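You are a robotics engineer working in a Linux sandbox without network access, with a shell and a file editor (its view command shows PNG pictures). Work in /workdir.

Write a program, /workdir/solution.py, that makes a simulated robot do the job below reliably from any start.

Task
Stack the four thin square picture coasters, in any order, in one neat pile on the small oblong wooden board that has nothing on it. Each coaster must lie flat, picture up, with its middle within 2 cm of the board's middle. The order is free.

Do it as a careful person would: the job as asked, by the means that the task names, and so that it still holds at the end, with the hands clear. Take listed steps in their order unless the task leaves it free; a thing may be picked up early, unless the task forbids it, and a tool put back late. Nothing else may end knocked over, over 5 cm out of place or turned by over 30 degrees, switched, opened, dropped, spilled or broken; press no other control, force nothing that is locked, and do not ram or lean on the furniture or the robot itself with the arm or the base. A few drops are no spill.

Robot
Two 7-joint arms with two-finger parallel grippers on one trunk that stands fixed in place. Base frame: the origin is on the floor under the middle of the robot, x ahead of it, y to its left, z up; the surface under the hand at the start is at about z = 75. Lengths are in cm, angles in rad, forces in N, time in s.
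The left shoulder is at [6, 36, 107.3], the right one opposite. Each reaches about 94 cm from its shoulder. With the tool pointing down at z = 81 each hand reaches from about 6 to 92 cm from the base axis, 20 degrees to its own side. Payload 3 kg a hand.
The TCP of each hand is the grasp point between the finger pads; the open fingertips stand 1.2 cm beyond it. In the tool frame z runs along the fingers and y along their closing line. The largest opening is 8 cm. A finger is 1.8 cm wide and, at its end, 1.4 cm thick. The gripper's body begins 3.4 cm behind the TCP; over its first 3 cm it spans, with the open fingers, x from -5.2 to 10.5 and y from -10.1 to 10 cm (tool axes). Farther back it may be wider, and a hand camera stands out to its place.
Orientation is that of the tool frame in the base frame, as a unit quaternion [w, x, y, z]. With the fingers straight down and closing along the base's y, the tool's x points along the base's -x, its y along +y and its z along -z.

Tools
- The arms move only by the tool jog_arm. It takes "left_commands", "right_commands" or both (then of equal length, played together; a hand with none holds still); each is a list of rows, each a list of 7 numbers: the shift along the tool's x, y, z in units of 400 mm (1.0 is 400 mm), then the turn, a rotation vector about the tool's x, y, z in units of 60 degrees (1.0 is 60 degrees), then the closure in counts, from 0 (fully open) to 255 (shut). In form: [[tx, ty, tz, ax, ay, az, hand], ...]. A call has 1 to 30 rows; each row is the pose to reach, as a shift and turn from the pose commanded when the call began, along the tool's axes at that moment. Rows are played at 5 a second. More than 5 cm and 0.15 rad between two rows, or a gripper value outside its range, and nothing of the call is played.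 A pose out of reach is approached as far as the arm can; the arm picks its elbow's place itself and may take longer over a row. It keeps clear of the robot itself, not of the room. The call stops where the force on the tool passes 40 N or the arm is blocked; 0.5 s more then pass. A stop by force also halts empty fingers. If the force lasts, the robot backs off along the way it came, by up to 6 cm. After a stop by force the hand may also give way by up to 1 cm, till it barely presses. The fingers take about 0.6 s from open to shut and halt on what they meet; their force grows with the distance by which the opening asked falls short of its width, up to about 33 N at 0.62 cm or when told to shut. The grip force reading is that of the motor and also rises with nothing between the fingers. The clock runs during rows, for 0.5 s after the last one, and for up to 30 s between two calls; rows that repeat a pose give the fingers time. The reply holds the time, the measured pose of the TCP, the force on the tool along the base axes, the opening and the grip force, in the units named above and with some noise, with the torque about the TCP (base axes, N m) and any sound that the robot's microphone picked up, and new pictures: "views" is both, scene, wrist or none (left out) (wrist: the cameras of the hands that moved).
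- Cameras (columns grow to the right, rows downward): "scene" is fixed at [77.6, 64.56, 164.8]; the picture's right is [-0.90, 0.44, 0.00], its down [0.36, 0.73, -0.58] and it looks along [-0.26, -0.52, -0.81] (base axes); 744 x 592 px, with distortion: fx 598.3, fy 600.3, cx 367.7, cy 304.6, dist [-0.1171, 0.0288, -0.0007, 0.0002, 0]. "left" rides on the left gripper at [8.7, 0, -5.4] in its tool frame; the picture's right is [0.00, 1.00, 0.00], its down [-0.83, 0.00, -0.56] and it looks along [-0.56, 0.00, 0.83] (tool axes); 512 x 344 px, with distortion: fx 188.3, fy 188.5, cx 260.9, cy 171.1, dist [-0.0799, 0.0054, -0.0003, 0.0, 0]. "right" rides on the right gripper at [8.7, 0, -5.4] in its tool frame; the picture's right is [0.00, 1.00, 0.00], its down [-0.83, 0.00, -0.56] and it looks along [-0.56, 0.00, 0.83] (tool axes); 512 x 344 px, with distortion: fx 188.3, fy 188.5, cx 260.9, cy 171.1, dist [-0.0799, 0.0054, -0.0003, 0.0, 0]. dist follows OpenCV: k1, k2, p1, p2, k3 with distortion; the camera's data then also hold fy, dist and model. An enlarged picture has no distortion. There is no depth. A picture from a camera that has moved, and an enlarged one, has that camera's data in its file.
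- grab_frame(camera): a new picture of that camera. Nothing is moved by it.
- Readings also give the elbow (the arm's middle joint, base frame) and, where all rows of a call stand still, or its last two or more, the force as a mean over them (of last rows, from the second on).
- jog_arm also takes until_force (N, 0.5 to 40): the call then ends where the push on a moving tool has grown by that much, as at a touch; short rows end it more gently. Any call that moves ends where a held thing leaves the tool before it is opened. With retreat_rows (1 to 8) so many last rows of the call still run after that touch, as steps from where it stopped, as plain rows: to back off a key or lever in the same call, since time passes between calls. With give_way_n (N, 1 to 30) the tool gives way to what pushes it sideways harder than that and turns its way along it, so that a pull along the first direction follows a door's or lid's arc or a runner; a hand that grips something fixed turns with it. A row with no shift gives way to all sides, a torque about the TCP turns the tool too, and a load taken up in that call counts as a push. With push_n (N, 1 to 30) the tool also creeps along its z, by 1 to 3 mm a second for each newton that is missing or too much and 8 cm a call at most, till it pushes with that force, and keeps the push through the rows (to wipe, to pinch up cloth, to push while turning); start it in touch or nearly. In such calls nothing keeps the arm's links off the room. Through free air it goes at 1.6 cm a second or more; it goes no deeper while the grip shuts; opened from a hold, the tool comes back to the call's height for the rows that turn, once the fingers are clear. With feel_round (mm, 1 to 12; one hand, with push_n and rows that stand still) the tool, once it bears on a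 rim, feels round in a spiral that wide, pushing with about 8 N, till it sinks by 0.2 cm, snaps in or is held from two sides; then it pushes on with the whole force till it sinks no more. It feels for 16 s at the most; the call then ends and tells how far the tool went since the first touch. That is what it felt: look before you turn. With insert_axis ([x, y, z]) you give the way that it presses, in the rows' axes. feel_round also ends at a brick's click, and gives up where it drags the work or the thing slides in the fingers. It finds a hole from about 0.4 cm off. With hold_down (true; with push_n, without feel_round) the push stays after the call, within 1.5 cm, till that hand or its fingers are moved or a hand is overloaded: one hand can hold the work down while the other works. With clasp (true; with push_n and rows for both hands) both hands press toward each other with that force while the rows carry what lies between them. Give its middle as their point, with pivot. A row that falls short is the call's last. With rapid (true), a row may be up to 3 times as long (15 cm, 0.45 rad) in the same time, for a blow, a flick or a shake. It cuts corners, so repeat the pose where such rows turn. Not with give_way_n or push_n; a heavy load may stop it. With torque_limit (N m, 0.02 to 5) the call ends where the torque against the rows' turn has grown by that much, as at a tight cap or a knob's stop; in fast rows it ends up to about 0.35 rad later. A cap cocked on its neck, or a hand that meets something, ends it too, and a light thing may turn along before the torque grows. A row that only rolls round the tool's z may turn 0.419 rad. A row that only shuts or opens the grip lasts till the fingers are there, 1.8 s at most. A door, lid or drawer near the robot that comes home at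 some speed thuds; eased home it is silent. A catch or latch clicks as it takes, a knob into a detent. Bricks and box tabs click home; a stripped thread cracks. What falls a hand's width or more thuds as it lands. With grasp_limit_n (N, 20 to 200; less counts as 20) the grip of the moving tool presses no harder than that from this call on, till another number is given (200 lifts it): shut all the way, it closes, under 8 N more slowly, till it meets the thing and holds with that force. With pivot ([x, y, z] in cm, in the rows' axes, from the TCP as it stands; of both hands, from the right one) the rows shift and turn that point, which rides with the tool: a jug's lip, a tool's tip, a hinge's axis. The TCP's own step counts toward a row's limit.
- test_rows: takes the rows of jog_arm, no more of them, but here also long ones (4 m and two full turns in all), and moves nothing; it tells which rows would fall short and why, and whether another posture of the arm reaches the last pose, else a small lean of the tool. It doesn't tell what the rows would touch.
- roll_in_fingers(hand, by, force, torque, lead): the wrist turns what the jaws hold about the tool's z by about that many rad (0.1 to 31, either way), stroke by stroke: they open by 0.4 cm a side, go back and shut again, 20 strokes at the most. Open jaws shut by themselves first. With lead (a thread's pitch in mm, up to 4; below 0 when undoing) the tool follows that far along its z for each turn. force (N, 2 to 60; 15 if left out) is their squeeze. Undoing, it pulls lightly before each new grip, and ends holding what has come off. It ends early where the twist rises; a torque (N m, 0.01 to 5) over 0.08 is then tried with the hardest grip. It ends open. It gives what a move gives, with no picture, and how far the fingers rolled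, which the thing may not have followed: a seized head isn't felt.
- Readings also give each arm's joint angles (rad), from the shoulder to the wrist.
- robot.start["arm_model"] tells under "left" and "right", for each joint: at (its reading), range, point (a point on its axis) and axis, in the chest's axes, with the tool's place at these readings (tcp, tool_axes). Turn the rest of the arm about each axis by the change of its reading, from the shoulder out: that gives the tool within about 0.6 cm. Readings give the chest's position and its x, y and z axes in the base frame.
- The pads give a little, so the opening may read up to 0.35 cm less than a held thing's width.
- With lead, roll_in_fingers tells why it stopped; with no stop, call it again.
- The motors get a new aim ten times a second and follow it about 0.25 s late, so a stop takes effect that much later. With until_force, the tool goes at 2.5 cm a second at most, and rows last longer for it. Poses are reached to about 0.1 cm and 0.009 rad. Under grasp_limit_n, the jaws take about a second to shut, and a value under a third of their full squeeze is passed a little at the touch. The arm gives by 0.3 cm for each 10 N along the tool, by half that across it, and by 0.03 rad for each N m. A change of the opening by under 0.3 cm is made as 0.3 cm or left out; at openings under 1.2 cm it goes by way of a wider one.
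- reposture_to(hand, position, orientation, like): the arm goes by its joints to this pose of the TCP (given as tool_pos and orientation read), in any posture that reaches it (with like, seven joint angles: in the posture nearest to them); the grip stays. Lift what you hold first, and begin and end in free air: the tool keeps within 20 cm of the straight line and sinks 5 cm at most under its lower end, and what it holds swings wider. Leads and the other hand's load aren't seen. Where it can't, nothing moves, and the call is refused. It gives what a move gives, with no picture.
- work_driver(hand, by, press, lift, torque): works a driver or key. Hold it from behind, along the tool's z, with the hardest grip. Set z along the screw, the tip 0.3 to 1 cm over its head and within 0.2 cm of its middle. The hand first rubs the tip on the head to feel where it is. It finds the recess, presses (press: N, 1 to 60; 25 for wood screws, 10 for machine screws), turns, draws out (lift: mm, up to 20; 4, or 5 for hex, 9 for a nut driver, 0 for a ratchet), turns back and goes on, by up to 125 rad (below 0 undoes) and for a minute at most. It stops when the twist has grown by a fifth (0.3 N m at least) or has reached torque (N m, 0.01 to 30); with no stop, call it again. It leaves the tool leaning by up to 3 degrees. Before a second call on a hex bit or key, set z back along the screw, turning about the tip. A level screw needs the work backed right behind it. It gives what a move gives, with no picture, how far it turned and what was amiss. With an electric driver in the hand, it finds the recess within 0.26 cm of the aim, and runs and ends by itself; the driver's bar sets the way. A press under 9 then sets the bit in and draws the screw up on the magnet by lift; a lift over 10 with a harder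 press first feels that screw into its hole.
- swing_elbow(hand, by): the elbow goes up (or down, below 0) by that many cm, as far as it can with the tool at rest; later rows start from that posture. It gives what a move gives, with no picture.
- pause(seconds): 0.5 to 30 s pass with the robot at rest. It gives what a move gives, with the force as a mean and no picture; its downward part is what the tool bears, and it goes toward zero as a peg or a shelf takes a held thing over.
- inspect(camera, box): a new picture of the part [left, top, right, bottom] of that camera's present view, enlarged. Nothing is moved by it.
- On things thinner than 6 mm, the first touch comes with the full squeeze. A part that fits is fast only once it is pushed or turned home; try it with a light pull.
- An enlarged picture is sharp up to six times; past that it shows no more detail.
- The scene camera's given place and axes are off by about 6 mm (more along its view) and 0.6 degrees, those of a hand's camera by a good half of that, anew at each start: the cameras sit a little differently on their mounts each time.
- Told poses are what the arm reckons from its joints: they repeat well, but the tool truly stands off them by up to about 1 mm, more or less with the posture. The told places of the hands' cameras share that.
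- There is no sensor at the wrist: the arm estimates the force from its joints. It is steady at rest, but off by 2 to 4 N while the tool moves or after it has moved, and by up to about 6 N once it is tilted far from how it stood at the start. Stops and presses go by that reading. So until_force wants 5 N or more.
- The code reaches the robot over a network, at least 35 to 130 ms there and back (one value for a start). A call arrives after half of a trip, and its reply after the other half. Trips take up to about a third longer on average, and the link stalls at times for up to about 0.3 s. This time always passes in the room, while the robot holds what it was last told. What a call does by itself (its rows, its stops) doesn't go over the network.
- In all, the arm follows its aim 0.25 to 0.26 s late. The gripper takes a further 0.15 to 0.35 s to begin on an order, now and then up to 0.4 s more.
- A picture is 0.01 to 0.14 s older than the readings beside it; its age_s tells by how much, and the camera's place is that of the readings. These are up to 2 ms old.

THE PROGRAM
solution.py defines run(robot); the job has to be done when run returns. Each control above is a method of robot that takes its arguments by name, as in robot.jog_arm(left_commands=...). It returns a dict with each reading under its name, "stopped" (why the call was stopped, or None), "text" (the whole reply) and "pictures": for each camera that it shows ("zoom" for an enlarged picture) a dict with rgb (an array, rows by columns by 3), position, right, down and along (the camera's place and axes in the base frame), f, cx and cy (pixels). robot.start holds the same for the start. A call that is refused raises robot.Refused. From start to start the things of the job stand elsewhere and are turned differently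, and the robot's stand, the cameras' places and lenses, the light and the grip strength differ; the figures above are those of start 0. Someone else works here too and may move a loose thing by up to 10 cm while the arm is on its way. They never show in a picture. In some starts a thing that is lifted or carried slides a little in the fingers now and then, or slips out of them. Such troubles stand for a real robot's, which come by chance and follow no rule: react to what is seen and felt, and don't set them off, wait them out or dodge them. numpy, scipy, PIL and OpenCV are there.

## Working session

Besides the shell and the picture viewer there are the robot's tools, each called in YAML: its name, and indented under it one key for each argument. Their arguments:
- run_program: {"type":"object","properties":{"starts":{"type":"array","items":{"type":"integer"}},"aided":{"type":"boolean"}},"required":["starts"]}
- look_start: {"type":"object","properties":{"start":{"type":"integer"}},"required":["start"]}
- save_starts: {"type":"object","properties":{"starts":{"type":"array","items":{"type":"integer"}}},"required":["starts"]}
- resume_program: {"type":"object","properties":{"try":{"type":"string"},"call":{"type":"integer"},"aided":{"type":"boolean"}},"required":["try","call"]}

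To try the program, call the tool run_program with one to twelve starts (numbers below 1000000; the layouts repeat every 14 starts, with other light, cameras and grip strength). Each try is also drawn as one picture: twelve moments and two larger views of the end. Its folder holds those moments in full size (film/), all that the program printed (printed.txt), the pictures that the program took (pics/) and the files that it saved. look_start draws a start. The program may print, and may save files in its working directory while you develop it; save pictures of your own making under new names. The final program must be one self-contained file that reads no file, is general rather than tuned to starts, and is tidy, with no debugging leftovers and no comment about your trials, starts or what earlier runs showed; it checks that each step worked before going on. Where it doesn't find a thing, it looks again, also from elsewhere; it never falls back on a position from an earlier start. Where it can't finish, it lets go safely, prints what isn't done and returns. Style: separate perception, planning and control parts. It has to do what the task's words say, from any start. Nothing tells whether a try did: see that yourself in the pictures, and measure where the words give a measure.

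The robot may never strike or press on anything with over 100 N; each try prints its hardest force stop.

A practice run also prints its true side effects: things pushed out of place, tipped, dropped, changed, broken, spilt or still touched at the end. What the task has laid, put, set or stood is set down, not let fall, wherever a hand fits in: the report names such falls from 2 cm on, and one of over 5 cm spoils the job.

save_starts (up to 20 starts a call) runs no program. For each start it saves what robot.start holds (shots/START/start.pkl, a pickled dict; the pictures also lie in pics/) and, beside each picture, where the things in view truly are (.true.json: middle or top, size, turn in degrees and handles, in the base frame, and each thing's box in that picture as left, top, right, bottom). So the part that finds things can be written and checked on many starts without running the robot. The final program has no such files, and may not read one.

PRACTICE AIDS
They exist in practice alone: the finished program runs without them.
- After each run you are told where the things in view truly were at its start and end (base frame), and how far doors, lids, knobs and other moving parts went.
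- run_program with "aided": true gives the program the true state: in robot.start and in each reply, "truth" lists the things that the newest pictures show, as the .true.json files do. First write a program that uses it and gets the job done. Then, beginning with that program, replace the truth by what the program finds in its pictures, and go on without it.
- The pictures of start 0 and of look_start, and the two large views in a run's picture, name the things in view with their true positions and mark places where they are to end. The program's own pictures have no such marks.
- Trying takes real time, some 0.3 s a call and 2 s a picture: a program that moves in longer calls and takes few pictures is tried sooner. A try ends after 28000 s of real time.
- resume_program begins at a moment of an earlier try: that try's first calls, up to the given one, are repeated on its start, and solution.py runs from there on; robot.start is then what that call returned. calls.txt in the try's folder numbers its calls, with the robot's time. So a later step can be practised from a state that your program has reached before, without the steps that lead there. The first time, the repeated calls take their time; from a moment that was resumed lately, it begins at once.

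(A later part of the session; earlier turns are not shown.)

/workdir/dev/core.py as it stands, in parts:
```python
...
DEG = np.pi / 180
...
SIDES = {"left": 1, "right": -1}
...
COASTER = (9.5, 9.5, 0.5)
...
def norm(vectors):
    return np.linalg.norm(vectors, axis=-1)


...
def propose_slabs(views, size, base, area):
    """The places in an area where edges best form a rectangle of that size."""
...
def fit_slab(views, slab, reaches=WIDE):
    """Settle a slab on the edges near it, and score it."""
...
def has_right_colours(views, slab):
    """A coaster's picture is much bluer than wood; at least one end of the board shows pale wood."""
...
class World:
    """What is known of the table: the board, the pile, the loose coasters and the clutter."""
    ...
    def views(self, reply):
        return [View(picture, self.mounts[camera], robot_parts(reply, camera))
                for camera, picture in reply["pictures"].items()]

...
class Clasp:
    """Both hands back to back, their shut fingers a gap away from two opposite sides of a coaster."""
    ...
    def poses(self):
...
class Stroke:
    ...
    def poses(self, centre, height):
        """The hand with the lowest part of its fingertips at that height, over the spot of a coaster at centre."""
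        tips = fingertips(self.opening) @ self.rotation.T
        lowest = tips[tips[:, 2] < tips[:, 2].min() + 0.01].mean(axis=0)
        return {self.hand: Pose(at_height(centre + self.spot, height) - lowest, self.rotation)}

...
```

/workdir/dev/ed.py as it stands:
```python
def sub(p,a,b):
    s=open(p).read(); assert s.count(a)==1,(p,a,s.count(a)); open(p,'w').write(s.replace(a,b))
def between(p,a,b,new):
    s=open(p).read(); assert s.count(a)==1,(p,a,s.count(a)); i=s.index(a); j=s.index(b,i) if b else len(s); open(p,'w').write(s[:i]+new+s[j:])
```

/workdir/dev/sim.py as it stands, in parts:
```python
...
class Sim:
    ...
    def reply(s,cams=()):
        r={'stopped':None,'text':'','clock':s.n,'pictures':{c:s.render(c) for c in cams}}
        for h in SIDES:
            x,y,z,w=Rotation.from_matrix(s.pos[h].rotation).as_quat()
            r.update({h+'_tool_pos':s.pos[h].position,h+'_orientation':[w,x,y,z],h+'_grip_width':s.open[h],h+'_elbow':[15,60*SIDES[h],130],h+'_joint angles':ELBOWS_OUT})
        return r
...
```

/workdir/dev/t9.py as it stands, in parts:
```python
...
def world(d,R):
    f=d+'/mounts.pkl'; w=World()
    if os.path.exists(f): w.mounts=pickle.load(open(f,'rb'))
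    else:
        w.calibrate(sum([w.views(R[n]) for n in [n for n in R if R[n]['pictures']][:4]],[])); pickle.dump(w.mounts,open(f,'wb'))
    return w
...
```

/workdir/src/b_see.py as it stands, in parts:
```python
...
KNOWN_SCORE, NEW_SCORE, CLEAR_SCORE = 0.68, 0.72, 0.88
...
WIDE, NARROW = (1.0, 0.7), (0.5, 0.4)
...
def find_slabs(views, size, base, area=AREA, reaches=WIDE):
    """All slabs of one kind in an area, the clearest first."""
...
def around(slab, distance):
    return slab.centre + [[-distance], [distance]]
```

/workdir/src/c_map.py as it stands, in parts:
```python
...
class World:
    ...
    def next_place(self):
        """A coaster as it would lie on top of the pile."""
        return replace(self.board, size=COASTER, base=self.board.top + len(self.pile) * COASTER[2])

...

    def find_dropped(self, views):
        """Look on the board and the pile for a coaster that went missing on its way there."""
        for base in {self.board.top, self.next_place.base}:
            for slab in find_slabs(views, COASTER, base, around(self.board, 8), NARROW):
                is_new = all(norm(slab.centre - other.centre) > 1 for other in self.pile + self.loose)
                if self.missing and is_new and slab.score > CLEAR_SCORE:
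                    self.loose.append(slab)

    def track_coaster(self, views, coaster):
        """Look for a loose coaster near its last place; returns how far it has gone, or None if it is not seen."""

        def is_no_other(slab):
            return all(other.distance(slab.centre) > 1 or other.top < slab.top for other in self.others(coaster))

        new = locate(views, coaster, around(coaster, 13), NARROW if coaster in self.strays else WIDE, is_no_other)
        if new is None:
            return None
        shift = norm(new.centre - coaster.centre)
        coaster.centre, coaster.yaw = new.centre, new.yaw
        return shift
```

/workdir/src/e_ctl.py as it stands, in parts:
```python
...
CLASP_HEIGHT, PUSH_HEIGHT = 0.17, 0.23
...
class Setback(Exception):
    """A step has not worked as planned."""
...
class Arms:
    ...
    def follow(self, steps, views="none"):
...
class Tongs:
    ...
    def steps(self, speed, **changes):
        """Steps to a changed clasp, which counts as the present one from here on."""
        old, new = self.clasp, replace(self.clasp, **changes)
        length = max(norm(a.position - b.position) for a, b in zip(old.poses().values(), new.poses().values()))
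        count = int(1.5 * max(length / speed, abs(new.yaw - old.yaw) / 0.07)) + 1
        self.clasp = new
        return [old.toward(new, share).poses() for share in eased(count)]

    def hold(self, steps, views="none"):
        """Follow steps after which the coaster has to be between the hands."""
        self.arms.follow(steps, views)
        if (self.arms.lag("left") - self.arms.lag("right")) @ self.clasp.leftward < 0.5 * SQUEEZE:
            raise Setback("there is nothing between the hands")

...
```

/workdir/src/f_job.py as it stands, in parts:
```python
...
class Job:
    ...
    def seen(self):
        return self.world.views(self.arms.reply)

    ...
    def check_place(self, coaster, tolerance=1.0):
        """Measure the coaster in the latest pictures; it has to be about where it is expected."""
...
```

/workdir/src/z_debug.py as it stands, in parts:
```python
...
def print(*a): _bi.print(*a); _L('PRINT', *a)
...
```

```bash
cd /workdir && cat src/e_ctl.py
```

```text
# =============================================================================
# Control
# =============================================================================

MOST_ROWS = 30
TRAVEL_HEIGHT = 19.0
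# The arms give like springs, so forces are set by aiming this far into a surface.
PRESS, SQUEEZE = 0.25, 0.4
# Heights of the fingertips over the underside of a coaster that they meet from the side.
CLASP_HEIGHT, PUSH_HEIGHT = 0.17, 0.23
# Joint angles at rest with the elbows out, which keeps the forearms apart in a clasp.
ELBOWS_OUT = [-1.4, 0.6, 1.55, 2.1, -0.68, 1.12, -1.07]


class Setback(Exception):
    """A step has not worked as planned."""


def both_hands(x, y, z, yaw, pitch=0):
    """Mirrored poses of the two hands; the angles are in degrees."""
    return {hand: Pose(np.array([x, side * y, z], float), pointing_down(-side * yaw * DEG) @ turn([0, pitch * DEG, 0]))
            for hand, side in SIDES.items()}


REST = both_hands(60, 37, 103, 90)
# Open fingers hide other parts of the table from their camera than shut ones do.
REST_OPENINGS = {"left": 0.0, "right": 8.0}
VIEWPOINTS = [[both_hands(44, 25, 112, 0), both_hands(77, 25, 106, 175, 25)],
              [both_hands(56, 42, 104, 0, 25), both_hands(50, 18, 104, 20, 25), both_hands(74, 18, 100, 160, 30),
               both_hands(72, 44, 102, 175, 25)]]


def eased(count):
    """Shares of a move that starts and ends gently; its longest step is 1.5 times the mean."""
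    share = np.arange(1, count + 1) / count
    return share * share * (3 - 2 * share)


def glide(starts, goals, speed=4.5):
    """Steps from one set of poses to another, no longer than speed."""
    ends = {hand: [np.concatenate([pose.position, yaw_and_tilt(hand, pose.rotation)])
                   for pose in (starts[hand], goals[hand])] for hand in goals}
    length = max(max(norm(b[:3] - a[:3]) / speed, norm(b[3:] - a[3:]) / 0.125) for a, b in ends.values())
    steps = []
    for share in eased(int(1.5 * length) + 1):
        values = {hand: a + (b - a) * share for hand, (a, b) in ends.items()}
        steps.append({hand: Pose(v[:3], turn([v[4], v[5], 0]) @ pointing_down(v[3])) for hand, v in values.items()})
    return steps


def raised(poses, height):
    return {hand: Pose(at_height(position[:2], max(position[2], height)), rotation)
            for hand, (position, rotation) in poses.items()}


class Arms:
    """Moves the hands along steps: dicts from hand to pose, five a second."""

    def __init__(self, robot):
        self.robot, self.reply = robot, robot.start
        self.aims = {hand: tool_pose(self.reply, hand) for hand in SIDES}
        self.openings = dict.fromkeys(SIDES, 0.0)

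    def lag(self, hand):
        """How far something holds the hand off its aim."""
        return tool_pose(self.reply, hand).position - self.aims[hand].position

    def commands(self, steps):
        def row(hand, pose):
            aim = self.aims[hand]
            shift = aim.rotation.T @ (pose.position - aim.position) / 40
            twist = turn_between(aim.rotation, pose.rotation) / (60 * DEG)
            return [*shift.tolist(), *twist.tolist(), round(255 * (1 - self.openings[hand] / 8))]

        return {hand + "_commands": [row(hand, step[hand]) for step in steps] for hand in steps[0]}

    def can_follow(self, steps):
        try:
            return "fall short" not in self.robot.test_rows(**self.commands(steps))["text"]
        except self.robot.Refused:
            return False

    def follow(self, steps, views="none"):
        while steps:
            turned = [max(norm(turn_between(self.aims[hand].rotation, pose.rotation)) for hand, pose in step.items())
                      for step in steps[:MOST_ROWS]]
            count = next((k for k, angle in enumerate(turned) if k and angle > 2.95), len(turned))
            now, steps = steps[:count], steps[count:]
            self.reply = self.robot.jog_arm(**self.commands(now), views="none" if steps else views)
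            self.aims.update(now[-1])
            failed = [hand for hand in now[-1]
                      if self.reply["stopped"] or hand + " hand out of reach" in self.reply["text"]]
            if failed:
                self.aims.update({hand: tool_pose(self.reply, hand) for hand in failed})
                raise Setback("a move ended early: %s" % (self.reply["stopped"] or "out of reach"))

    def way_to(self, goals):
        """The corners of a way to the goals that passes over the clutter."""
        height = TABLE_Z + TRAVEL_HEIGHT
        return [raised({hand: self.aims[hand] for hand in goals}, height), raised(goals, height), goals]

    def move(self, *corners, speed=4.5, views="none"):
        legs = zip((self.aims, *corners), corners)
        self.follow([step for start, goal in legs for step in glide(start, goal, speed)], views)

    def travel(self, goals, views="none"):
        self.move(*self.way_to(goals), views=views)

    def rest(self, hands=tuple(SIDES), views="none"):
        """Bring hands to rest at the sides, with their elbows out."""
        self.openings.update({hand: REST_OPENINGS[hand] for hand in hands})
        self.travel({hand: REST[hand] for hand in hands}, views)
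        pictures = self.reply
        for hand in hands:
            if np.abs(np.subtract(self.reply[hand + "_joint angles"], ELBOWS_OUT)).max() > 0.35:
                x, y, z, w = map(float, Rotation.from_matrix(REST[hand].rotation).as_quat())
                try:
                    self.reply = self.robot.reposture_to(hand=hand, position=REST[hand].position.tolist(),
                                                         orientation=[w, x, y, z], like=ELBOWS_OUT)
                except self.robot.Refused:
                    continue
                if self.reply["stopped"]:
                    self.aims[hand] = tool_pose(self.reply, hand)
        return pictures

    def let_go(self):
        """Take the hands a little apart, if they stand as in a clasp."""
        apart = self.aims["left"].position - self.aims["right"].position
        if norm(apart) < 12.5:
            self.move({hand: Pose(position + SIDES[hand] * apart / norm(apart), rotation)
                       for hand, (position, rotation) in self.aims.items()}, speed=0.5)


def feel_table(arms, hand, pose):
    """Touch the table gently where the pose is thought to meet it; returns how much higher it is."""

    def at(rise):
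        return {hand: Pose(pose.position + rise * UP, pose.rotation)}

    arms.travel(at(1.5))
    for depth in PRESS * np.arange(1, 5):
        arms.follow(glide(arms.aims, at(0.5 - depth), 0.5) + glide(at(0.5 - depth), at(-depth), 0.1))
        if arms.lag(hand)[2] > 0.12:
            return arms.lag(hand)[2] - depth
    raise Setback("the fingertips do not meet the table")


def run_stroke(arms, stroke, coaster):
    """Come down, slide the coaster, and rise to look at it."""

    def at(offset, height):
        return stroke.poses(coaster.centre + offset, height)

    height, press = (coaster.base + PUSH_HEIGHT, 0) if stroke.opening else (coaster.top - PRESS, PRESS)
    above, near = at(stroke.begin, coaster.top + 1.3), at(stroke.begin, coaster.top + 0.25)
    first, last, lifted = at(stroke.begin, height), at(stroke.end, height), at(stroke.end, coaster.top + 1.3)
    arms.follow(glide(arms.aims, above, 3.0) + glide(above, near, 1.0) + glide(near, first, 0.1 if press else 0.2))
    if abs(arms.lag(stroke.hand)[2] - press) > 0.18:
        raise Setback("the fingertips do not land as they should")
    if press:
        steps = [at(offset, height) for offset in np.linspace(stroke.begin, stroke.end, int(4 * norm(stroke.end)) + 2)]
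    else:
        steps = glide(first, last, 0.8)
    arms.follow(steps + [last] + glide(last, lifted, 0.8) + glide(lifted, at(stroke.shift, coaster.base + LOOK_HEIGHT)),
                views="wrist")


class Tongs:
    """The two hands worked together as one pair of tongs."""

    def __init__(self, arms, clasp):
        self.arms, self.clasp = arms, clasp

    def steps(self, speed, **changes):
        """Steps to a changed clasp, which counts as the present one from here on."""
        old, new = self.clasp, replace(self.clasp, **changes)
        length = max(norm(a.position - b.position) for a, b in zip(old.poses().values(), new.poses().values()))
        count = int(1.5 * max(length / speed, abs(new.yaw - old.yaw) / 0.07)) + 1
        self.clasp = new
        return [old.toward(new, share).poses() for share in eased(count)]

    def hold(self, steps, views="none"):
        """Follow steps after which the coaster has to be between the hands."""
        self.arms.follow(steps, views)
        if (self.arms.lag("left") - self.arms.lag("right")) @ self.clasp.leftward < 0.5 * SQUEEZE:
            raise Setback("there is nothing between the hands")

    def land(self, coaster):
        """Lower the fingertips on both sides of the coaster."""
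        self.arms.follow(self.steps(2.0, height=coaster.top + 1.2, **self.aligned(coaster))
                         + self.steps(1.0, height=coaster.top + 0.25) + self.steps(0.2, height=coaster.base + CLASP_HEIGHT))
        if max(self.arms.lag(hand)[2] for hand in SIDES) > 0.18:
            raise Setback("a fingertip stands on something")

    def aligned(self, coaster):
        """The changes that bring the clasp over the coaster and square with it."""
        return dict(centre=coaster.centre, yaw=self.clasp.yaw + wrap(coaster.yaw - self.clasp.yaw, 90 * DEG))

    def close(self):
        self.hold(self.steps(0.3, gap=-SQUEEZE))

    def carry(self, place, over):
        """Take the coaster, at the height over, to a place, and lower it there without letting go."""
        self.hold(self.steps(0.8, height=over) + self.steps(1.6, centre=place.centre, yaw=place.yaw))
        self.hold(self.steps(0.4, height=place.base + CLASP_HEIGHT + 0.07), views="both")

    def release(self):
        """Let go of the coaster and rise to look at it."""
        height = self.clasp.height
        self.arms.follow(self.steps(0.4, gap=0.7) + self.steps(1.5, height=height + 2)
                         + self.steps(3.0, height=height + LOOK_HEIGHT, gap=3), views="wrist")
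```

```bash
cd /workdir && cat src/f_job.py src/z_debug.py dev/build.sh
```

```text
# =============================================================================
# The job
# =============================================================================

MOST_STEPS = 50
MOST_SURVEYS = 4
MOST_ATTEMPTS = 2


class Job:
    """Looks, picks the next step, does it and checks it, until the pile stands."""

    def __init__(self, robot):
        self.robot, self.arms, self.world = robot, Arms(robot), World()
        self.attempts = Counter()
        self.surveys = 0
        self.carrying = False
        # A board that was not seen under the hands; a survey replaces it if it has really moved.
        self.hidden_board = None

    def seen(self):
        return self.world.views(self.arms.reply)

    def survey(self):
        """Look over the whole table; from further places too, if anything stays unfound."""
        world, views = self.world, self.seen()
        self.surveys += 1
        for viewpoints in VIEWPOINTS:
            for poses in viewpoints:
                self.arms.travel(poses, views="wrist")
                views += self.seen()
            views += world.views(self.arms.rest(views="both"))
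            if not self.attempts:
                world.calibrate(views)
            world.survey(views)
            if world.board and not world.missing:
                break
        if not self.attempts:
            world.set_table_height(world.table_z + feel_table(self.arms, *probe_pose(world)), 0.12)

    def look_again(self):
        """Clear the hands away and see how everything lies now."""
        world = self.world
        self.arms.let_go()
        views = world.views(self.arms.rest(views="both"))
        world.update(views)
        if self.carrying:
            world.find_dropped(views)
        self.carrying = False

    def check_place(self, coaster, tolerance=1.0):
        """Measure the coaster in the latest pictures; it has to be about where it is expected."""
        shift = self.world.track_coaster(self.seen(), coaster)
        if shift is None:
            self.world.loose.remove(coaster)
            raise Setback("a coaster is not seen where it is expected")
        if shift > tolerance:
            raise Setback("a coaster lies %.1f cm from where it is expected" % shift)

    def slide(self, coaster, stroke):
        """Push or drag the coaster over the table."""
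        arms, hand = self.arms, stroke.hand
        arms.openings[hand] = stroke.opening
        arms.travel(stroke.poses(coaster.centre, coaster.base + LOOK_HEIGHT), views="wrist")
        self.check_place(coaster)
        arms.move(stroke.poses(coaster.centre, coaster.base + CLOSE_LOOK_HEIGHT), speed=3.0, views="wrist")
        self.check_place(coaster)
        run_stroke(arms, stroke, coaster)
        coaster.centre = coaster.centre + stroke.shift
        self.check_place(coaster, 0.6 * norm(stroke.shift) + 0.5)

    def pick_up(self, coaster, clasp):
        """Come down on both sides of the coaster and clasp it; returns the tongs that hold it."""
        arms, world = self.arms, self.world
        tongs = Tongs(arms, replace(clasp, height=coaster.base + LOOK_HEIGHT, gap=3))
        arms.openings = dict.fromkeys(SIDES, 0.0)
        arms.travel(tongs.clasp.poses(), views="wrist")
        self.check_place(coaster)
        arms.follow(tongs.steps(3.0, height=coaster.base + CLOSE_LOOK_HEIGHT, gap=LANDING_GAP, **tongs.aligned(coaster)),
                    views="wrist")
        self.check_place(coaster)
        if not arms.can_follow(self.stacking_way(clasp, pile_target(world))):
            raise Setback("the arms could not carry the coaster in their present posture")
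        tongs.land(coaster)
        world.loose.remove(coaster)
        self.carrying = True
        tongs.close()
        return tongs

    def bring_to_pile(self, tongs):
        """Carry the coaster to the board's middle, wherever that is now; returns its place there, or None."""
        world = self.world
        target = pile_target(world)
        for _ in range(4):
            tongs.carry(target, target.base + CARRY_CLEARANCE)
            shift = world.track_board(self.seen(), target)
            if shift == 0 or (shift is None and world.board is self.hidden_board):
                return target
            target = pile_target(world)
            if not (shift and target and has_room(Room(world), tongs.clasp.carried_to(target))
                    and self.arms.can_follow(self.stacking_way(tongs.clasp, target))):
                break
        return None

    def stack(self, coaster, clasp):
        """Lay the coaster on the pile, or back in its place if that cannot be done."""
        world = self.world
        tongs = self.pick_up(coaster, clasp)
        coaster.yaw = tongs.clasp.yaw
        target = self.bring_to_pile(tongs)
        if target is None:
            tongs.carry(coaster, world.next_place.base + CARRY_CLEARANCE)
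        tongs.release()
        self.carrying = False
        if target is None:
            world.loose.append(coaster)
            self.hidden_board, world.clutter = world.board, None
            raise Setback("the board is not seen where it was")
        world.pile.append(target)
        if not world.track_pile(self.seen()):
            raise Setback("the coaster is not seen on the middle of the board")
        self.look_again()

    @staticmethod
    def stacking_way(clasp, target):
        """The main poses of laying a clasped coaster on the target, for a test of reach."""
        carried = clasp.carried_to(target)
        ends = [replace(carried[-1], height=target.base + rise, gap=gap) for rise, gap in ((0, -SQUEEZE), (LOOK_HEIGHT, 3))]
        return [station.poses() for station in (clasp, *carried, *ends)]

    def is_in_reach(self, coaster, plan):
        """Bring to rest the hands that the plan wants there, and test its poses from that posture."""
        arms, is_clasp = self.arms, isinstance(plan, Clasp)
        away = [hand for hand in SIDES
                if (is_clasp or hand != plan.hand) and norm(arms.aims[hand].position - REST[hand].position) > 1]
        if away:
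            arms.rest(away)
        if is_clasp:
            hover = replace(plan, height=plan.height + LOOK_HEIGHT, gap=3)
            return arms.can_follow(arms.way_to(hover.poses()) + self.stacking_way(plan, pile_target(self.world)))
        start, over, down = arms.way_to(plan.poses(coaster.centre, coaster.base))
        ends = [plan.poses(coaster.centre + offset, coaster.base) for offset in (plan.begin, plan.end)]
        return arms.can_follow([start, *glide(start, over)[3::4], over, down, *ends])

    def step(self):
        """Do the best step that has not been tried in vain; tells whether there was one."""
        for coaster, plan in next_steps(self.world, self.arms.aims):
            if isinstance(plan, Clasp):
                act, manner = self.stack, (plan.lean, plan.back)
            else:
                act, manner = self.slide, (plan.hand, plan.opening, *np.rint(2 * plan.rotation[:, 0]))
            attempt = len(self.world.pile), *np.rint(coaster.centre / 3), manner
            if self.attempts[attempt] < MOST_ATTEMPTS and self.is_in_reach(coaster, plan):
                self.attempts[attempt] += 1
                act(coaster, plan)
                return True
        return False

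    def run(self):
        world, unsettled = self.world, False
        for count in range(MOST_STEPS + 1):
            try:
                if unsettled or count == MOST_STEPS:
                    self.look_again()
                    unsettled = False
                if len(world.pile) == COASTER_COUNT or count == MOST_STEPS:
                    break
                if world.clutter is None or not self.step():
                    if self.surveys == MOST_SURVEYS:
                        self.look_again()
                        break
                    self.survey()
            except (Setback, self.robot.Refused) as setback:
                print("Setback:", setback)
                unsettled = True
        self.report()

    def report(self):
        world = self.world
        print("%d of %d coasters are stacked on the board." % (len(world.pile), COASTER_COUNT))
        if pile_target(world) is None and len(world.pile) < COASTER_COUNT:
            print("Not done: the board is %s." % ("out of reach" if world.board else "not found"))
        for coaster in world.loose:
            print("Not done: the coaster at x = %.0f, y = %.0f." % tuple(coaster.centre))
        if world.missing:
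            print("Not done: %d not found." % world.missing)


def run(robot):
    Job(robot).run()


# ---- development logging only ----
import pickle as _pk, time as _tm, traceback as _tb, builtins as _bi
np.set_printoptions(precision=2, suppress=True, linewidth=220)
_log = open('log.txt', 'w'); _st = {'n': 0, 'clock': 0}
def _L(*a): _bi.print('[%3d %5.1f]' % (_st['n'], _st['clock']), *a, file=_log); _log.flush()
def print(*a): _bi.print(*a); _L('PRINT', *a)
def _f(x):
    if isinstance(x, Slab): return 'S(%s %.0f z%.2f s%.2f)' % (x.centre, wrap(x.yaw / DEG, 90 if x.size == COASTER else 180), x.base, x.score)
    if isinstance(x, Clasp): return 'Clasp(%s %.0f lean %.0f back %.1f)' % (x.centre, x.yaw / DEG, x.lean / DEG, x.back)
    if isinstance(x, (Tongs, Arms, dict, Pose)) or callable(x) or x is WIDE or x is NARROW or getattr(x, 'shape', 0) == (2, 2): return ''
    if isinstance(x, Stroke): return '%s(%s %s spot %s shift %s)' % ('Push' if x.opening else 'Drag', x.hand, yaw_and_tilt(x.hand, x.rotation) / DEG, x.spot, x.shift)
    if isinstance(x, (list, tuple)): return '%d views' % len(x) if x and isinstance(x[0], View) else '[' + ' '.join(map(_f, x)) + ']'
    if isinstance(x, float): return '%.2f' % x
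    return str(x).replace('\n', '')[:80]
def _wrap(owner, name, after=None, before=False):
    fn = getattr(owner, name) if owner else globals()[name]
    def g(*a, **k):
        args = ' '.join(map(_f, a[1:] if owner else a))
        if before: _L(name.upper(), args)
        try: r = fn(*a, **k)
        except Exception as e:
            _L(' ', name, 'raised', e, after(a[0]) if after else ''); raise
        if not before: _L(' ', name, args, '->', _f(r), after(a[0]) if after else '')
        return r
    setattr(owner, name, g) if owner else globals().__setitem__(name, g)
_lags = lambda t: 'lag %s %s' % (t.arms.lag('left'), t.arms.lag('right'))
for _n in ('land', 'close', 'carry'): _wrap(Tongs, _n, _lags)
_wrap(World, 'track_board', lambda w: _f(w.board))
_wrap(World, 'track_coaster')
for _n in ('slide', 'stack', 'survey'): _wrap(Job, _n, before=True)
_wrap(World, 'update', lambda w: 'board %s loose %s pile %s' % (_f(w.board), _f(w.loose), _f(w.pile)))
_wrap(None, 'find_slabs'); _wrap(None, 'locate'); _wrap(None, 'feel_table'); _wrap(None, 'calibrate')
class _Robot:
    def __init__(s, r): s._r = r; s.start = r.start; s.Refused = r.Refused; s._save(r.start)
    def _save(s, rep):
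        d = dict(rep); d['pictures'] = {k: {a: b for a, b in p.items() if a != 'rgb'} for k, p in (rep.get('pictures') or {}).items()}
        with open('replies.pkl', 'ab') as f: _pk.dump((_st['n'], d), f)
    def __getattr__(s, name):
        def g(**k):
            _st['n'] += 1
            try: rep = getattr(s._r, name)(**k)
            except s.Refused as e: _L('REFUSED', name, e); raise
            _st['clock'] = rep.get('clock') or _st['clock']; s._save(rep)
            extra = [l for l in rep['text'].split('\n') if not l.startswith(('clock', 'left_', 'right_', 'chest', 'every row', 'stops so far')) and 'pic' not in l and 'joints allow' not in l]
            if extra or rep['stopped']: _L('NOTE', name, rep['stopped'], str(extra)[:300])
            if rep.get('truth'):
                t = rep['truth']; t = t.get('things', t) if isinstance(t, dict) else t
                _L('  TRUTH', ' '.join('%s%s y%.0f t%.0f' % (x['name'][0], x['centre'], wrap(x['yaw'], 90), x['tilt']) for x in t if x['name'] in ('coaster', 'fruit board')))
            return rep
        return g
_run = run
def run(robot):
    t = _tm.time()
    try: _run(_Robot(robot))
    except Exception: _L(_tb.format_exc()); raise
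    _L('real %.0f s, cpu %.0f s' % (_tm.time() - t, _tm.process_time()))
#!/bin/sh
cd /workdir; cat src/[a-f]_*.py > dev/core.py
if [ "$1" = final ]; then cp dev/core.py solution.py; else cat dev/core.py src/z_debug.py > solution.py; fi
python3 -m py_compile solution.py; wc -l dev/core.py
```

```bash
cd /workdir && cat dev/sim.py dev/ed.py dev/sb.py; ls runs | tail -20
```

```text
"""Crude kinematic stand-in for the robot, to exercise the program's branches."""
import sys,os,pickle,runpy,tempfile,io,contextlib,traceback; sys.path.insert(0,'/workdir/dev')
from core import *
np.set_printoptions(precision=1,suppress=True,linewidth=200)
S0=pickle.load(open('/workdir/shots/0/start.pkl','rb'))
def rays(p):
    h,w=p['rgb'].shape[:2]; K=np.array([[p['f'],0,p['cx']],[0,p['fy'],p['cy']],[0,0,1]])
    u=cv2.undistortPointsIter(lattice(range(h),range(w))[...,::-1].reshape(-1,1,2).copy(),K,np.array(p['dist'],float),None,None,(3,60,1e-6)).reshape(h,w,2)
    return at_height(u,1).astype(np.float32)
RAYS={c:rays(p) for c,p in S0['pictures'].items()}
class Sim:
    class Refused(Exception): pass
    def __init__(s,board,coasters,event=None,z=75.):
        s.z=z; s.board=Slab(BOARD,np.array(board[:2],float),board[2]*DEG,z); s.cs=[Slab(COASTER,np.array(c[:2],float),c[2]*DEG,z) for c in coasters]
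        s.aim={h:tool_pose(S0,h) for h in SIDES}; s.pos=dict(s.aim); s.open=dict.fromkeys(SIDES,8.); s.held=None; s.n=0; s.event=event; s.lifts=0
        s.start=s.reply(['scene',*SIDES])
    def render(s,c):
        p=dict(S0['pictures'][c]); A=np.array([p[k] for k in('right','down','along')]); o=np.array(p['position'])
        if c!='scene':
            p0,R0=tool_pose(S0,c); q,R=s.pos[c]; A=A@R0@R.T; o=q+R@R0.T@(o-p0)
        d=RAYS[c]@A.astype(np.float32); dz=np.minimum(d[...,2:],-1e-3); k=d[...,:2]/dz; hit=lambda z:o[:2]+k*(z-o[2])
        xy=hit(s.z); im=np.where(((xy[...,0]>36)&(xy[...,0]<130))[...,None],[175,115,40],[110,105,100]).astype(np.uint8)
        for b in sorted([s.board]+s.cs,key=lambda b:b.top):
            near=np.abs(hit(b.top)-b.centre).max(-1)<16; kk=k[near]; col=im[near]
            for z in np.linspace(b.base,b.top,5):
                xy=o[:2]+kk*(z-o[2]); m=b.distance(xy)<0
                col[m]=[150,115,70] if z<b.top else [190,155,100] if b is s.board else [70,110,170]
            if b is not s.board: col[m&(((xy-b.centre)@b.axes.T)@[1,.2]>2)]=[20,25,50]
            im[near]=col
        return dict(p,rgb=im,position=o,right=A[0],down=A[1],along=A[2])
    def reply(s,cams=()):
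        r={'stopped':None,'text':'','clock':s.n,'pictures':{c:s.render(c) for c in cams}}
        for h in SIDES:
            x,y,z,w=Rotation.from_matrix(s.pos[h].rotation).as_quat()
            r.update({h+'_tool_pos':s.pos[h].position,h+'_orientation':[w,x,y,z],h+'_grip_width':s.open[h],h+'_elbow':[15,60*SIDES[h],130],h+'_joint angles':ELBOWS_OUT})
        return r
    def tips(s,h): return s.aim[h].position+fingertips(s.open[h])@s.aim[h].rotation.T
    def settle(s,c):
        c.base=max([s.z]+[b.top for b in [s.board]+s.cs if b is not c and b.distance(c.centre)<0 and b.top<c.base+.3])
        while c.base==s.z and s.board.distance(c.corners(1)[:,:2]).min()<.2 or c.base==s.z and c.distance(s.board.corners(1)[:,:2]).min()<.2: c.centre=c.centre+.3*(c.centre-s.board.centre)/norm(c.centre-s.board.centre)
    def drop(s): c,s.held=s.held,None; s.settle(c)
    def move_board(s,d):
        for b in [s.board]+[c for c in s.cs if c.base>s.z and c is not s.held]: b.centre=b.centre+d
    def test_rows(s,**k): return dict(text='ok',stopped=None)
    def jog_arm(s,views='none',**k):
        a0=dict(s.aim); rows={h[:-9]:np.array(v) for h,v in k.items()}; s.n+=1
        for h,v in rows.items():
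            assert 1<=len(v)<=30 and norm(np.diff(np.r_[[[0,0,0]],v[:,:3]],axis=0)).max()*40<=5,'rows too long'
        for i in range(len(v)):
            old={h:s.tips(h) for h in SIDES}
            for h,v in rows.items():
                new=Pose(a0[h].position+a0[h].rotation@v[i,:3]*40,a0[h].rotation@turn(v[i,3:6]*60*DEG)); assert norm(turn_between(s.aim[h].rotation,new.rotation))<.15
                s.aim[h]=new; s.open[h]=8*(1-v[i,6]/255)
            s.pos=dict(s.aim); T={h:s.tips(h) for h in SIDES}; d=s.aim['left'].position-s.aim['right'].position; u=d/norm(d)
            gap=(T['left']@u).min()-(T['right']@u).max(); mid=(T['left'].mean(0)+T['right'].mean(0))/2; low=T['left'][:,2].min(); yaw=np.arctan2(-u[0],u[1])
            if s.held and gap>9.5: s.drop()
            if not s.held and gap<9.5:
                for c in s.cs:
                    if norm(c.centre-mid[:2])<4 and c.base<low<c.top: s.held=c; s.lifts+=1; s.rel=((c.centre-mid[:2])@[u[1],-u[0]],c.base-low,c.yaw-wrap(c.yaw-yaw,np.pi/2)-yaw)
            if s.held:
                c=s.held; c.centre=mid[:2]+s.rel[0]*np.array([u[1],-u[0]]); c.base=low+s.rel[1]; c.yaw=yaw+s.rel[2]
                s.pos={h:Pose(p+SIDES[h]*u*(9.5-gap)/2,R) for h,(p,R) in s.aim.items()}
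            else:
                for h in rows:
                    z=T[h][:,2].min(); L=T[h][:,2]<z+.2; step=(T[h]-old[h]).mean(0)[:2]; floor=s.z
                    for c in [s.board]+s.cs:
                        if z<c.top and c.distance(T[h][L,:2]).min()<0:
                            if s.open[h]>1 and old[h][:,2].min()<c.top and norm(step)>1e-4: c.centre=c.centre+step*1.001
                            elif s.open[h]<1 or c.distance(T[h][L,:2]).min()<-.9: floor=max(floor,c.top); c.centre=c.centre+.9*step
                    s.pos[h]=Pose(s.aim[h].position+max(floor-z,0)*UP,s.aim[h].rotation)
            if s.event and s.event(s): s.event=None
        return s.reply({'none':[],'wrist':list(rows),'both':['scene',*rows]}[views])
def near(s,k,d): return s.held and s.lifts==k and norm(s.held.centre-s.board.centre)<d
def laid(s,k): return not s.held and s.lifts==k
def top(s): return max(s.cs,key=lambda c:c.base)
def shove(c,d): c.centre=c.centre+d
def slip(s,d): s.rel=(s.rel[0]+d,*s.rel[1:])
def late(s,d): c=top(s); s.move_board(d); shove(c,-np.array(d)); s.settle(c)
B=(66,0,-7); C=[(50.5,-32,107),(46,18,-106),(60,-17,79),(66,20,-39)]
CASES={'plain':{},
 'high':dict(z=75.5),'low':dict(z=74.7),
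 'board':dict(event=lambda s:near(s,2,9) and [s.move_board([5,-4])]),
 'boardfar':dict(board=(84,3,143),event=lambda s:near(s,1,9) and [s.move_board([8,0])]),
 'droptable':dict(event=lambda s:near(s,2,14) and s.held.base>77 and [s.drop()]),
 'droppile':dict(event=lambda s:near(s,3,3.5) and [s.drop()]),
 'dropmiddle':dict(event=lambda s:near(s,4,.5) and [s.drop()]),
 'dropfirst':dict(event=lambda s:near(s,1,3.5) and [s.drop()]),
 'slide':dict(event=lambda s:near(s,2,8) and [slip(s,2.5)]),
 'late':dict(event=lambda s:laid(s,2) and [late(s,[3,0])]),
 'latefirst':dict(event=lambda s:laid(s,1) and [late(s,[-6,1])]),
 'lateoff':dict(event=lambda s:laid(s,4) and [late(s,[0,9])]),
 'three':dict(coasters=C[:3]),'noboard':dict(board=(200,0,0)),
 'nothing':dict(board=(200,0,0),coasters=[])}
def one(name):
    d='/tmp/sim_'+name; os.makedirs(d,exist_ok=True); os.chdir(d); s=Sim(**{**dict(board=B,coasters=C),**CASES[name]}); o=io.StringIO()
    with contextlib.redirect_stdout(o):
        try: runpy.run_path('/workdir/solution.py')['run'](s)
        except Exception: print('CRASH',traceback.format_exc()[-700:])
    ok=len(s.cs)==4 and all(norm(c.centre-s.board.centre)<2 for c in s.cs) and not s.held
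    return '%s: %s calls %d%s | %s'%(name,'OK' if ok else 'NOT DONE',s.n,' (event unused)'*bool(s.event),o.getvalue().replace('Setback','SB').replace('\n',' | ')[-900:])
if __name__=='__main__':
    from multiprocessing import Pool
    with Pool(2) as p:
        for r in p.imap(one,sys.argv[1:] or CASES): print(r,flush=True)
def sub(p,a,b):
    s=open(p).read(); assert s.count(a)==1,(p,a,s.count(a)); open(p,'w').write(s.replace(a,b))
def between(p,a,b,new):
    s=open(p).read(); assert s.count(a)==1,(p,a,s.count(a)); i=s.index(a); j=s.index(b,i) if b else len(s); open(p,'w').write(s[:i]+new+s[j:])
import sys,re
# show the step that led to each setback
for d in sys.argv[1:]:
    L=open(d+'/log.txt').read().split('\n')
    for i,l in enumerate(L):
        if 'PRINT Setback' in l:
            j=max(k for k in range(i) if re.search(r'\] (SLIDE|STACK|SURVEY|SHOVE)',L[k]))
            print('==',d,l[:110]); last=None
            for x in L[j:i]:
                if 'TRUTH' in x:
                    it=set(re.findall(r'[cf]\[.*?\] y\S+ t\S+',x))
                    if last is not None and it-last: print(x[:12],'  TRUTH new',*(it-last))
                    last=it|(last or set())
                elif 'raised' in x and ('slide' in x or 'stack' in x): pass
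                elif 'find_slabs' in x: print(x[:12],'  find',x[x.index('->'):][:140])
                elif 'track_coaster' in x: pass
                else: print(x[:150])
015_start58
015_start61
015_start62
015_start63
015_start64
015_start65
015_start66
015_start67
015_start68
015_start69
015_start74
015_start78
016_start71
016_start75
016_start76
016_start77
016_start79
016_start82
016_start88
016_start92
```

```bash
cd /workdir && cp -r src src_v3a && cat > /tmp/e1.py <<'EOF'
import sys; sys.path.insert(0,'/workdir/dev')
from ed import *
C='/workdir/src/c_map.py'; E='/workdir/src/e_ctl.py'; F='/workdir/src/f_job.py'; B='/workdir/src/b_see.py'
between(C,'    def find_dropped','    def track_coaster','''    def find_dropped(self, views):
        """Look on top of the pile for a coaster that went missing on its way there."""
        found = find_slabs(views, COASTER, self.next_place.base, around(self.board, 8), NARROW)
        self.loose += [slab for slab in found if slab.score > CLEAR_SCORE
                       and all(norm(slab.centre - other.centre) > 1 for other in self.pile + self.loose)][:self.missing]

''')
sub(E,'''        self.hold(self.steps(0.4, height=place.base + CLASP_HEIGHT + 0.07), views="both")''','''        self.arms.follow(self.steps(0.4, height=place.base + CLASP_HEIGHT + 0.07), views="both")''')
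sub(E,'''    def hold(self, steps, views="none"):''','''    def hold(self, steps):''')
sub(E,'''        self.arms.follow(steps, views)
        if (self''','''        self.arms.follow(steps)
        if (self''')
EOF
python3 /tmp/e1.py && sh dev/build.sh && grep -n "locate\|find_slabs\|STACK\|PRINT" /tmp/sim_slide/log.txt | cut -c1-220 | head -70
```

```text
1299 dev/core.py
7:[  4   4.0]   find_slabs 10 views [19.00 11.00 1.20] 75.00 -> [S([65.99  0.01] -7 z75.00 s0.99)] 
8:[  4   4.0]   locate 10 views S([65.99  0.01] -7 z75.00 s0.99)    -> S([65.99  0.01] -7 z75.00 s0.99) 
10:[  4   4.0]   find_slabs 10 views [9.50 9.50 0.50] 75.00 -> [S([65.95 20.03] -39 z75.00 s0.99) S([ 60.   -17.06] -11 z75.00 s0.99) S([ 50.51 -32.08] 17 z75.00 s0.99) S([45.99 18.05] -16 z75.00 s0.99)] 
17:[  8   7.0] STACK S([ 60.   -17.06] -11 z75.00 s0.99) Clasp([ 60.   -17.06] -11 lean 0 back 1.4)
19:[  9   8.0]   locate 2 views S([ 60.   -17.06] -11 z75.00 s0.99)    -> S([ 60.01 -17.06] -11 z75.00 s0.97) 
22:[ 10   9.0]   locate 2 views S([ 60.01 -17.06] -11 z75.00 s0.99)    -> S([ 60.01 -17.02] -11 z75.00 s0.95) 
32:[ 15  13.0]   locate 3 views S([65.99  0.01] -7 z75.00 s0.99)    -> S([66.02  0.02] -7 z75.00 s0.93) 
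35:[ 16  14.0]   locate 2 views S([65.99  0.01] -7 z75.00 s0.99)    -> S([66.01 -0.  ] -7 z75.00 s0.97) 
37:[ 16  14.0]   locate 2 views S([65.99  0.01] -7 z76.20 s0.99)   -> S([66.    0.02] -7 z76.20 s0.98) 
39:[ 17  15.0]   locate 3 views S([65.99  0.01] -7 z75.00 s0.99)    -> S([66.01  0.02] -7 z75.00 s0.97) 
41:[ 17  15.0]   locate 3 views S([66.    0.02] -7 z76.20 s0.98)   -> S([65.99 -0.  ] -7 z76.20 s0.98) 
42:[ 17  15.0]   find_slabs 3 views [9.50 9.50 0.50] 75.00 -> [S([ 50.51 -32.05] 17 z75.00 s0.98) S([65.93 20.03] -39 z75.00 s0.98) S([45.98 18.  ] -16 z75.00 s0.97) S([65.83 -0.96] -7 z75.00 s0.92)] 
45:[ 18  15.0] STACK S([65.93 20.03] -39 z75.00 s0.98) Clasp([65.93 20.03] -39 lean 0 back 1.4)
47:[ 19  16.0]   locate 2 views S([65.93 20.03] -39 z75.00 s0.98)    -> S([65.99 20.01] -39 z75.00 s0.97) 
50:[ 20  17.0]   locate 2 views S([65.99 20.01] -39 z75.00 s0.98)    -> S([65.99 20.01] -39 z75.00 s0.95) 
60:[ 25  21.0]   locate 3 views S([65.99  0.01] -7 z75.00 s0.99)    -> S([66.03  0.11] -7 z75.00 s0.94) 
63:[ 26  22.0]   locate 2 views S([65.99  0.01] -7 z75.00 s0.99)    -> S([66.01 -0.04] -7 z75.00 s0.97) 
65:[ 26  22.0]   find_slabs 2 views [9.50 9.50 0.50] 76.70   -> [] 
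66:[ 26  22.0]   locate 2 views S([65.99  0.01] -7 z76.70 s0.99)   -> S([66.16  0.01] -7 z76.70 s0.68) 
68:[ 27  23.0]   locate 3 views S([65.99  0.01] -7 z75.00 s0.99)    -> S([66.01  0.04] -7 z75.00 s0.97) 
70:[ 27  23.0]   find_slabs 3 views [9.50 9.50 0.50] 76.70   -> [S([66.02 -0.01] -5 z76.70 s0.79)] 
71:[ 27  23.0]   locate 3 views S([66.16  0.01] -7 z76.70 s0.68)   -> S([66.05 -0.02] -7 z76.70 s0.75) 
72:[ 27  23.0]   find_slabs 3 views [9.50 9.50 0.50] 75.00 -> [S([ 50.51 -32.05] 17 z75.00 s0.98) S([45.98 18.  ] -16 z75.00 s0.97)] 
77:[ 29  24.0]   locate 1 views S([45.98 18.  ] -16 z75.00 s0.97)    -> S([46.   18.04] -16 z75.00 s0.97) 
80:[ 30  25.0]   locate 1 views S([46.   18.04] -16 z75.00 s0.97)    -> S([46.04 18.04] -16 z75.00 s0.96) 
84:[ 32  27.0]   locate 1 views S([50.04 18.04] -16 z75.00 s0.97)    -> S([50.11 18.05] -16 z75.00 s0.97) 
88:[ 34  28.0] STACK S([50.11 18.05] -16 z75.00 s0.97) Clasp([50.11 18.05] -16 lean 0 back 1.4)
90:[ 35  29.0]   locate 2 views S([50.11 18.05] -16 z75.00 s0.97)    -> S([50.11 18.02] -16 z75.00 s0.97) 
93:[ 36  30.0]   locate 2 views S([50.11 18.02] -16 z75.00 s0.97)    -> S([50.13 18.04] -16 z75.00 s0.95) 
104:[ 42  35.0]   locate 3 views S([65.99  0.01] -7 z75.00 s0.99)    -> S([66.02  0.11] -7 z75.00 s0.96) 
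107:[ 43  36.0]   locate 2 views S([65.99  0.01] -7 z75.00 s0.99)    -> S([66.01  0.05] -7 z75.00 s0.97) 
109:[ 43  36.0]   locate 2 views S([65.99  0.01] -7 z77.20 s0.99)   -> S([65.98 -0.08] -7 z77.20 s0.95) 
111:[ 44  37.0]   locate 3 views S([65.99  0.01] -7 z75.00 s0.99)    -> S([66.01  0.04] -7 z75.00 s0.97) 
113:[ 44  37.0]   locate 3 views S([65.98 -0.08] -7 z77.20 s0.95)   -> S([66.  0.] -7 z77.20 s0.95) 
114:[ 44  37.0]   find_slabs 3 views [9.50 9.50 0.50] 75.00 -> [S([ 50.51 -32.05] 17 z75.00 s0.98)] 
119:[ 46  38.0]   locate 1 views S([ 50.51 -32.05] 17 z75.00 s0.98)    -> S([ 50.5  -32.01] 17 z75.00 s0.97) 
122:[ 47  39.0]   locate 1 views S([ 50.5  -32.01] 17 z75.00 s0.98)    -> S([ 50.48 -31.96] 17 z75.00 s0.96) 
126:[ 49  41.0]   locate 1 views S([ 51.48 -24.96] 17 z75.00 s0.98)    -> S([ 51.53 -24.83] 17 z75.00 s0.97) 
130:[ 51  42.0] STACK S([ 51.53 -24.83] 17 z75.00 s0.98) Clasp([ 51.53 -24.83] 17 lean 0 back 1.4)
132:[ 52  43.0]   locate 2 views S([ 51.53 -24.83] 17 z75.00 s0.98)    -> S([ 51.54 -24.82] 17 z75.00 s0.97) 
135:[ 53  44.0]   locate 2 views S([ 51.54 -24.82] 17 z75.00 s0.98)    -> S([ 51.54 -24.83] 17 z75.00 s0.95) 
146:[ 59  49.0]   locate 3 views S([65.99  0.01] -7 z75.00 s0.99)    -> S([66.03  0.11] -7 z75.00 s0.96) 
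149:[ 60  50.0]   locate 2 views S([65.99  0.01] -7 z75.00 s0.99)    -> S([66.01 -0.  ] -7 z75.00 s0.97) 
151:[ 60  50.0]   locate 2 views S([65.99  0.01] -7 z77.70 s0.99)   -> S([66.02  0.02] -7 z77.70 s0.93) 
153:[ 61  51.0]   locate 3 views S([65.99  0.01] -7 z75.00 s0.99)    -> S([66.01  0.04] -7 z75.00 s0.97) 
155:[ 61  51.0]   find_slabs 3 views [9.50 9.50 0.50] 77.70   -> [S([66.02 -0.04] -7 z77.70 s0.90)] 
156:[ 61  51.0]   locate 3 views S([66.02  0.02] -7 z77.70 s0.93)   -> S([66.01 -0.02] -7 z77.70 s0.88) 
157:[ 61  51.0]   find_slabs 3 views [9.50 9.50 0.50] 75.00 -> [] 
159:[ 61  51.0] PRINT 4 of 4 coasters are stacked on the board.
```

```bash
cd /workdir && export OMP_NUM_THREADS=1 && cat > dev/t20.py <<'EOF'
import sys; sys.path.insert(0,'/workdir/dev')
from sim import *
from PIL import Image
s=Sim(B,C)
w=World(); w.board=s.board
for k,d in enumerate([(0,0),(2.5,0)]):
    c=s.cs[k]; c.centre=s.board.centre+np.array(d)@s.board.axes; c.yaw=s.board.yaw; c.base=76.2+.5*k
cl=Clasp(s.board.centre,s.board.yaw,76.7+11,3,0,1.4); s.aim=cl.poses(); s.pos=dict(s.aim); s.open=dict.fromkeys(SIDES,0.)
r=s.reply(list(SIDES)); V=w.views(r)
Image.fromarray(np.hstack([p['rgb'] for p in r['pictures'].values()])).save('/tmp/a.png')
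print(s.cs[1])
for p in propose_slabs(V,COASTER,76.7,around(s.board,8)):
    f=fit_slab(V,p,NARROW); print(p.centre,p.yaw/DEG,p.score,'->',f.centre,f.yaw/DEG,f.score,has_right_colours(V,f))
f=fit_slab(V,s.cs[1],NARROW); print(f)
EOF
python3 dev/t20.py
```

```text
Slab(size=(9.5, 9.5, 0.5), centre=array([68.5, -0.3]), yaw=-0.12217304763960307, base=76.7, score=0.0)
[66.1  0.1] 85.0 0.6959355 -> [66.1 -0. ] 83.59125872442537 0.7088393089576762 True
[68.5 -0.2] 85.0 0.46516326 -> [68.4 -0.3] 82.84370094612137 0.4352931747982775 True
[61.9  0.7] 85.0 0.25253108 -> [61.8  0.5] 83.02391020608223 0.34844982300627186 True
Slab(size=(9.5, 9.5, 0.5), centre=array([68.4, -0.3]), yaw=np.float64(-0.12550267615915237), base=76.7, score=np.float64(0.43530689601691314))
```

View /tmp/a.png

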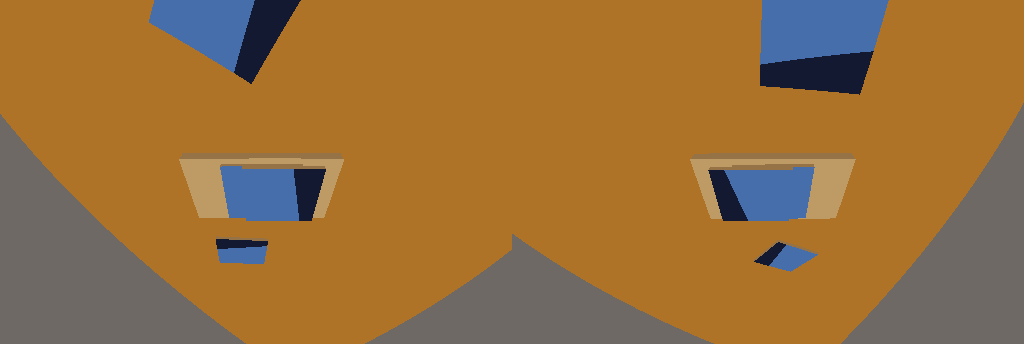

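```bash
cd /workdir && export OMP_NUM_THREADS=1 && cat > /tmp/e2.py <<'EOF'
import sys; sys.path.insert(0,'/workdir/dev')
from ed import *
C='/workdir/src/c_map.py'; E='/workdir/src/e_ctl.py'; F='/workdir/src/f_job.py'; B='/workdir/src/b_see.py'
sub(F,'''        self.carrying = False
        # A board''','''        self.carrying = self.repeating = False
        # A board''')
between(F,'    def check_place','    def slide','''    def check_place(self, coaster, tolerance=1.0):
        """Measure the coaster in the latest pictures; it has to be about where it is expected.

        When a step is repeated, the coaster has just been found again, and it may be out of sight.
        """
        shift = self.world.track_coaster(self.seen(), coaster)
        if shift is None and not self.repeating:
            self.world.loose.remove(coaster)
            raise Setback("a coaster is not seen where it is expected")
        if shift and shift > tolerance:
            raise Setback("a coaster lies %.1f cm from where it is expected" % shift)

''')
sub(F,'''                self.attempts[attempt] += 1
''','''                self.repeating = self.attempts[attempt] > 0
                self.attempts[attempt] += 1
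''')
EOF
python3 /tmp/e2.py && sh dev/build.sh && python3 dev/sim.py plain low droppile dropmiddle
```

```text
1303 dev/core.py
plain: OK calls 51 | 4 of 4 coasters are stacked on the board. | 
low: OK calls 61 | SB: a coaster is not seen where it is expected | SB: a coaster is not seen where it is expected | SB: a coaster is not seen where it is expected | 4 of 4 coasters are stacked on the board. | 
droppile: OK calls 105 | SB: there is nothing between the hands | SB: the coaster is not seen on the middle of the board | SB: a fingertip stands on something | SB: a fingertip stands on something | SB: a fingertip stands on something | SB: a fingertip stands on something | 3 of 4 coasters are stacked on the board. | Not done: 1 not found. | 
dropmiddle: OK calls 81 | SB: there is nothing between the hands | 3 of 4 coasters are stacked on the board. | Not done: 1 not found. | 
```

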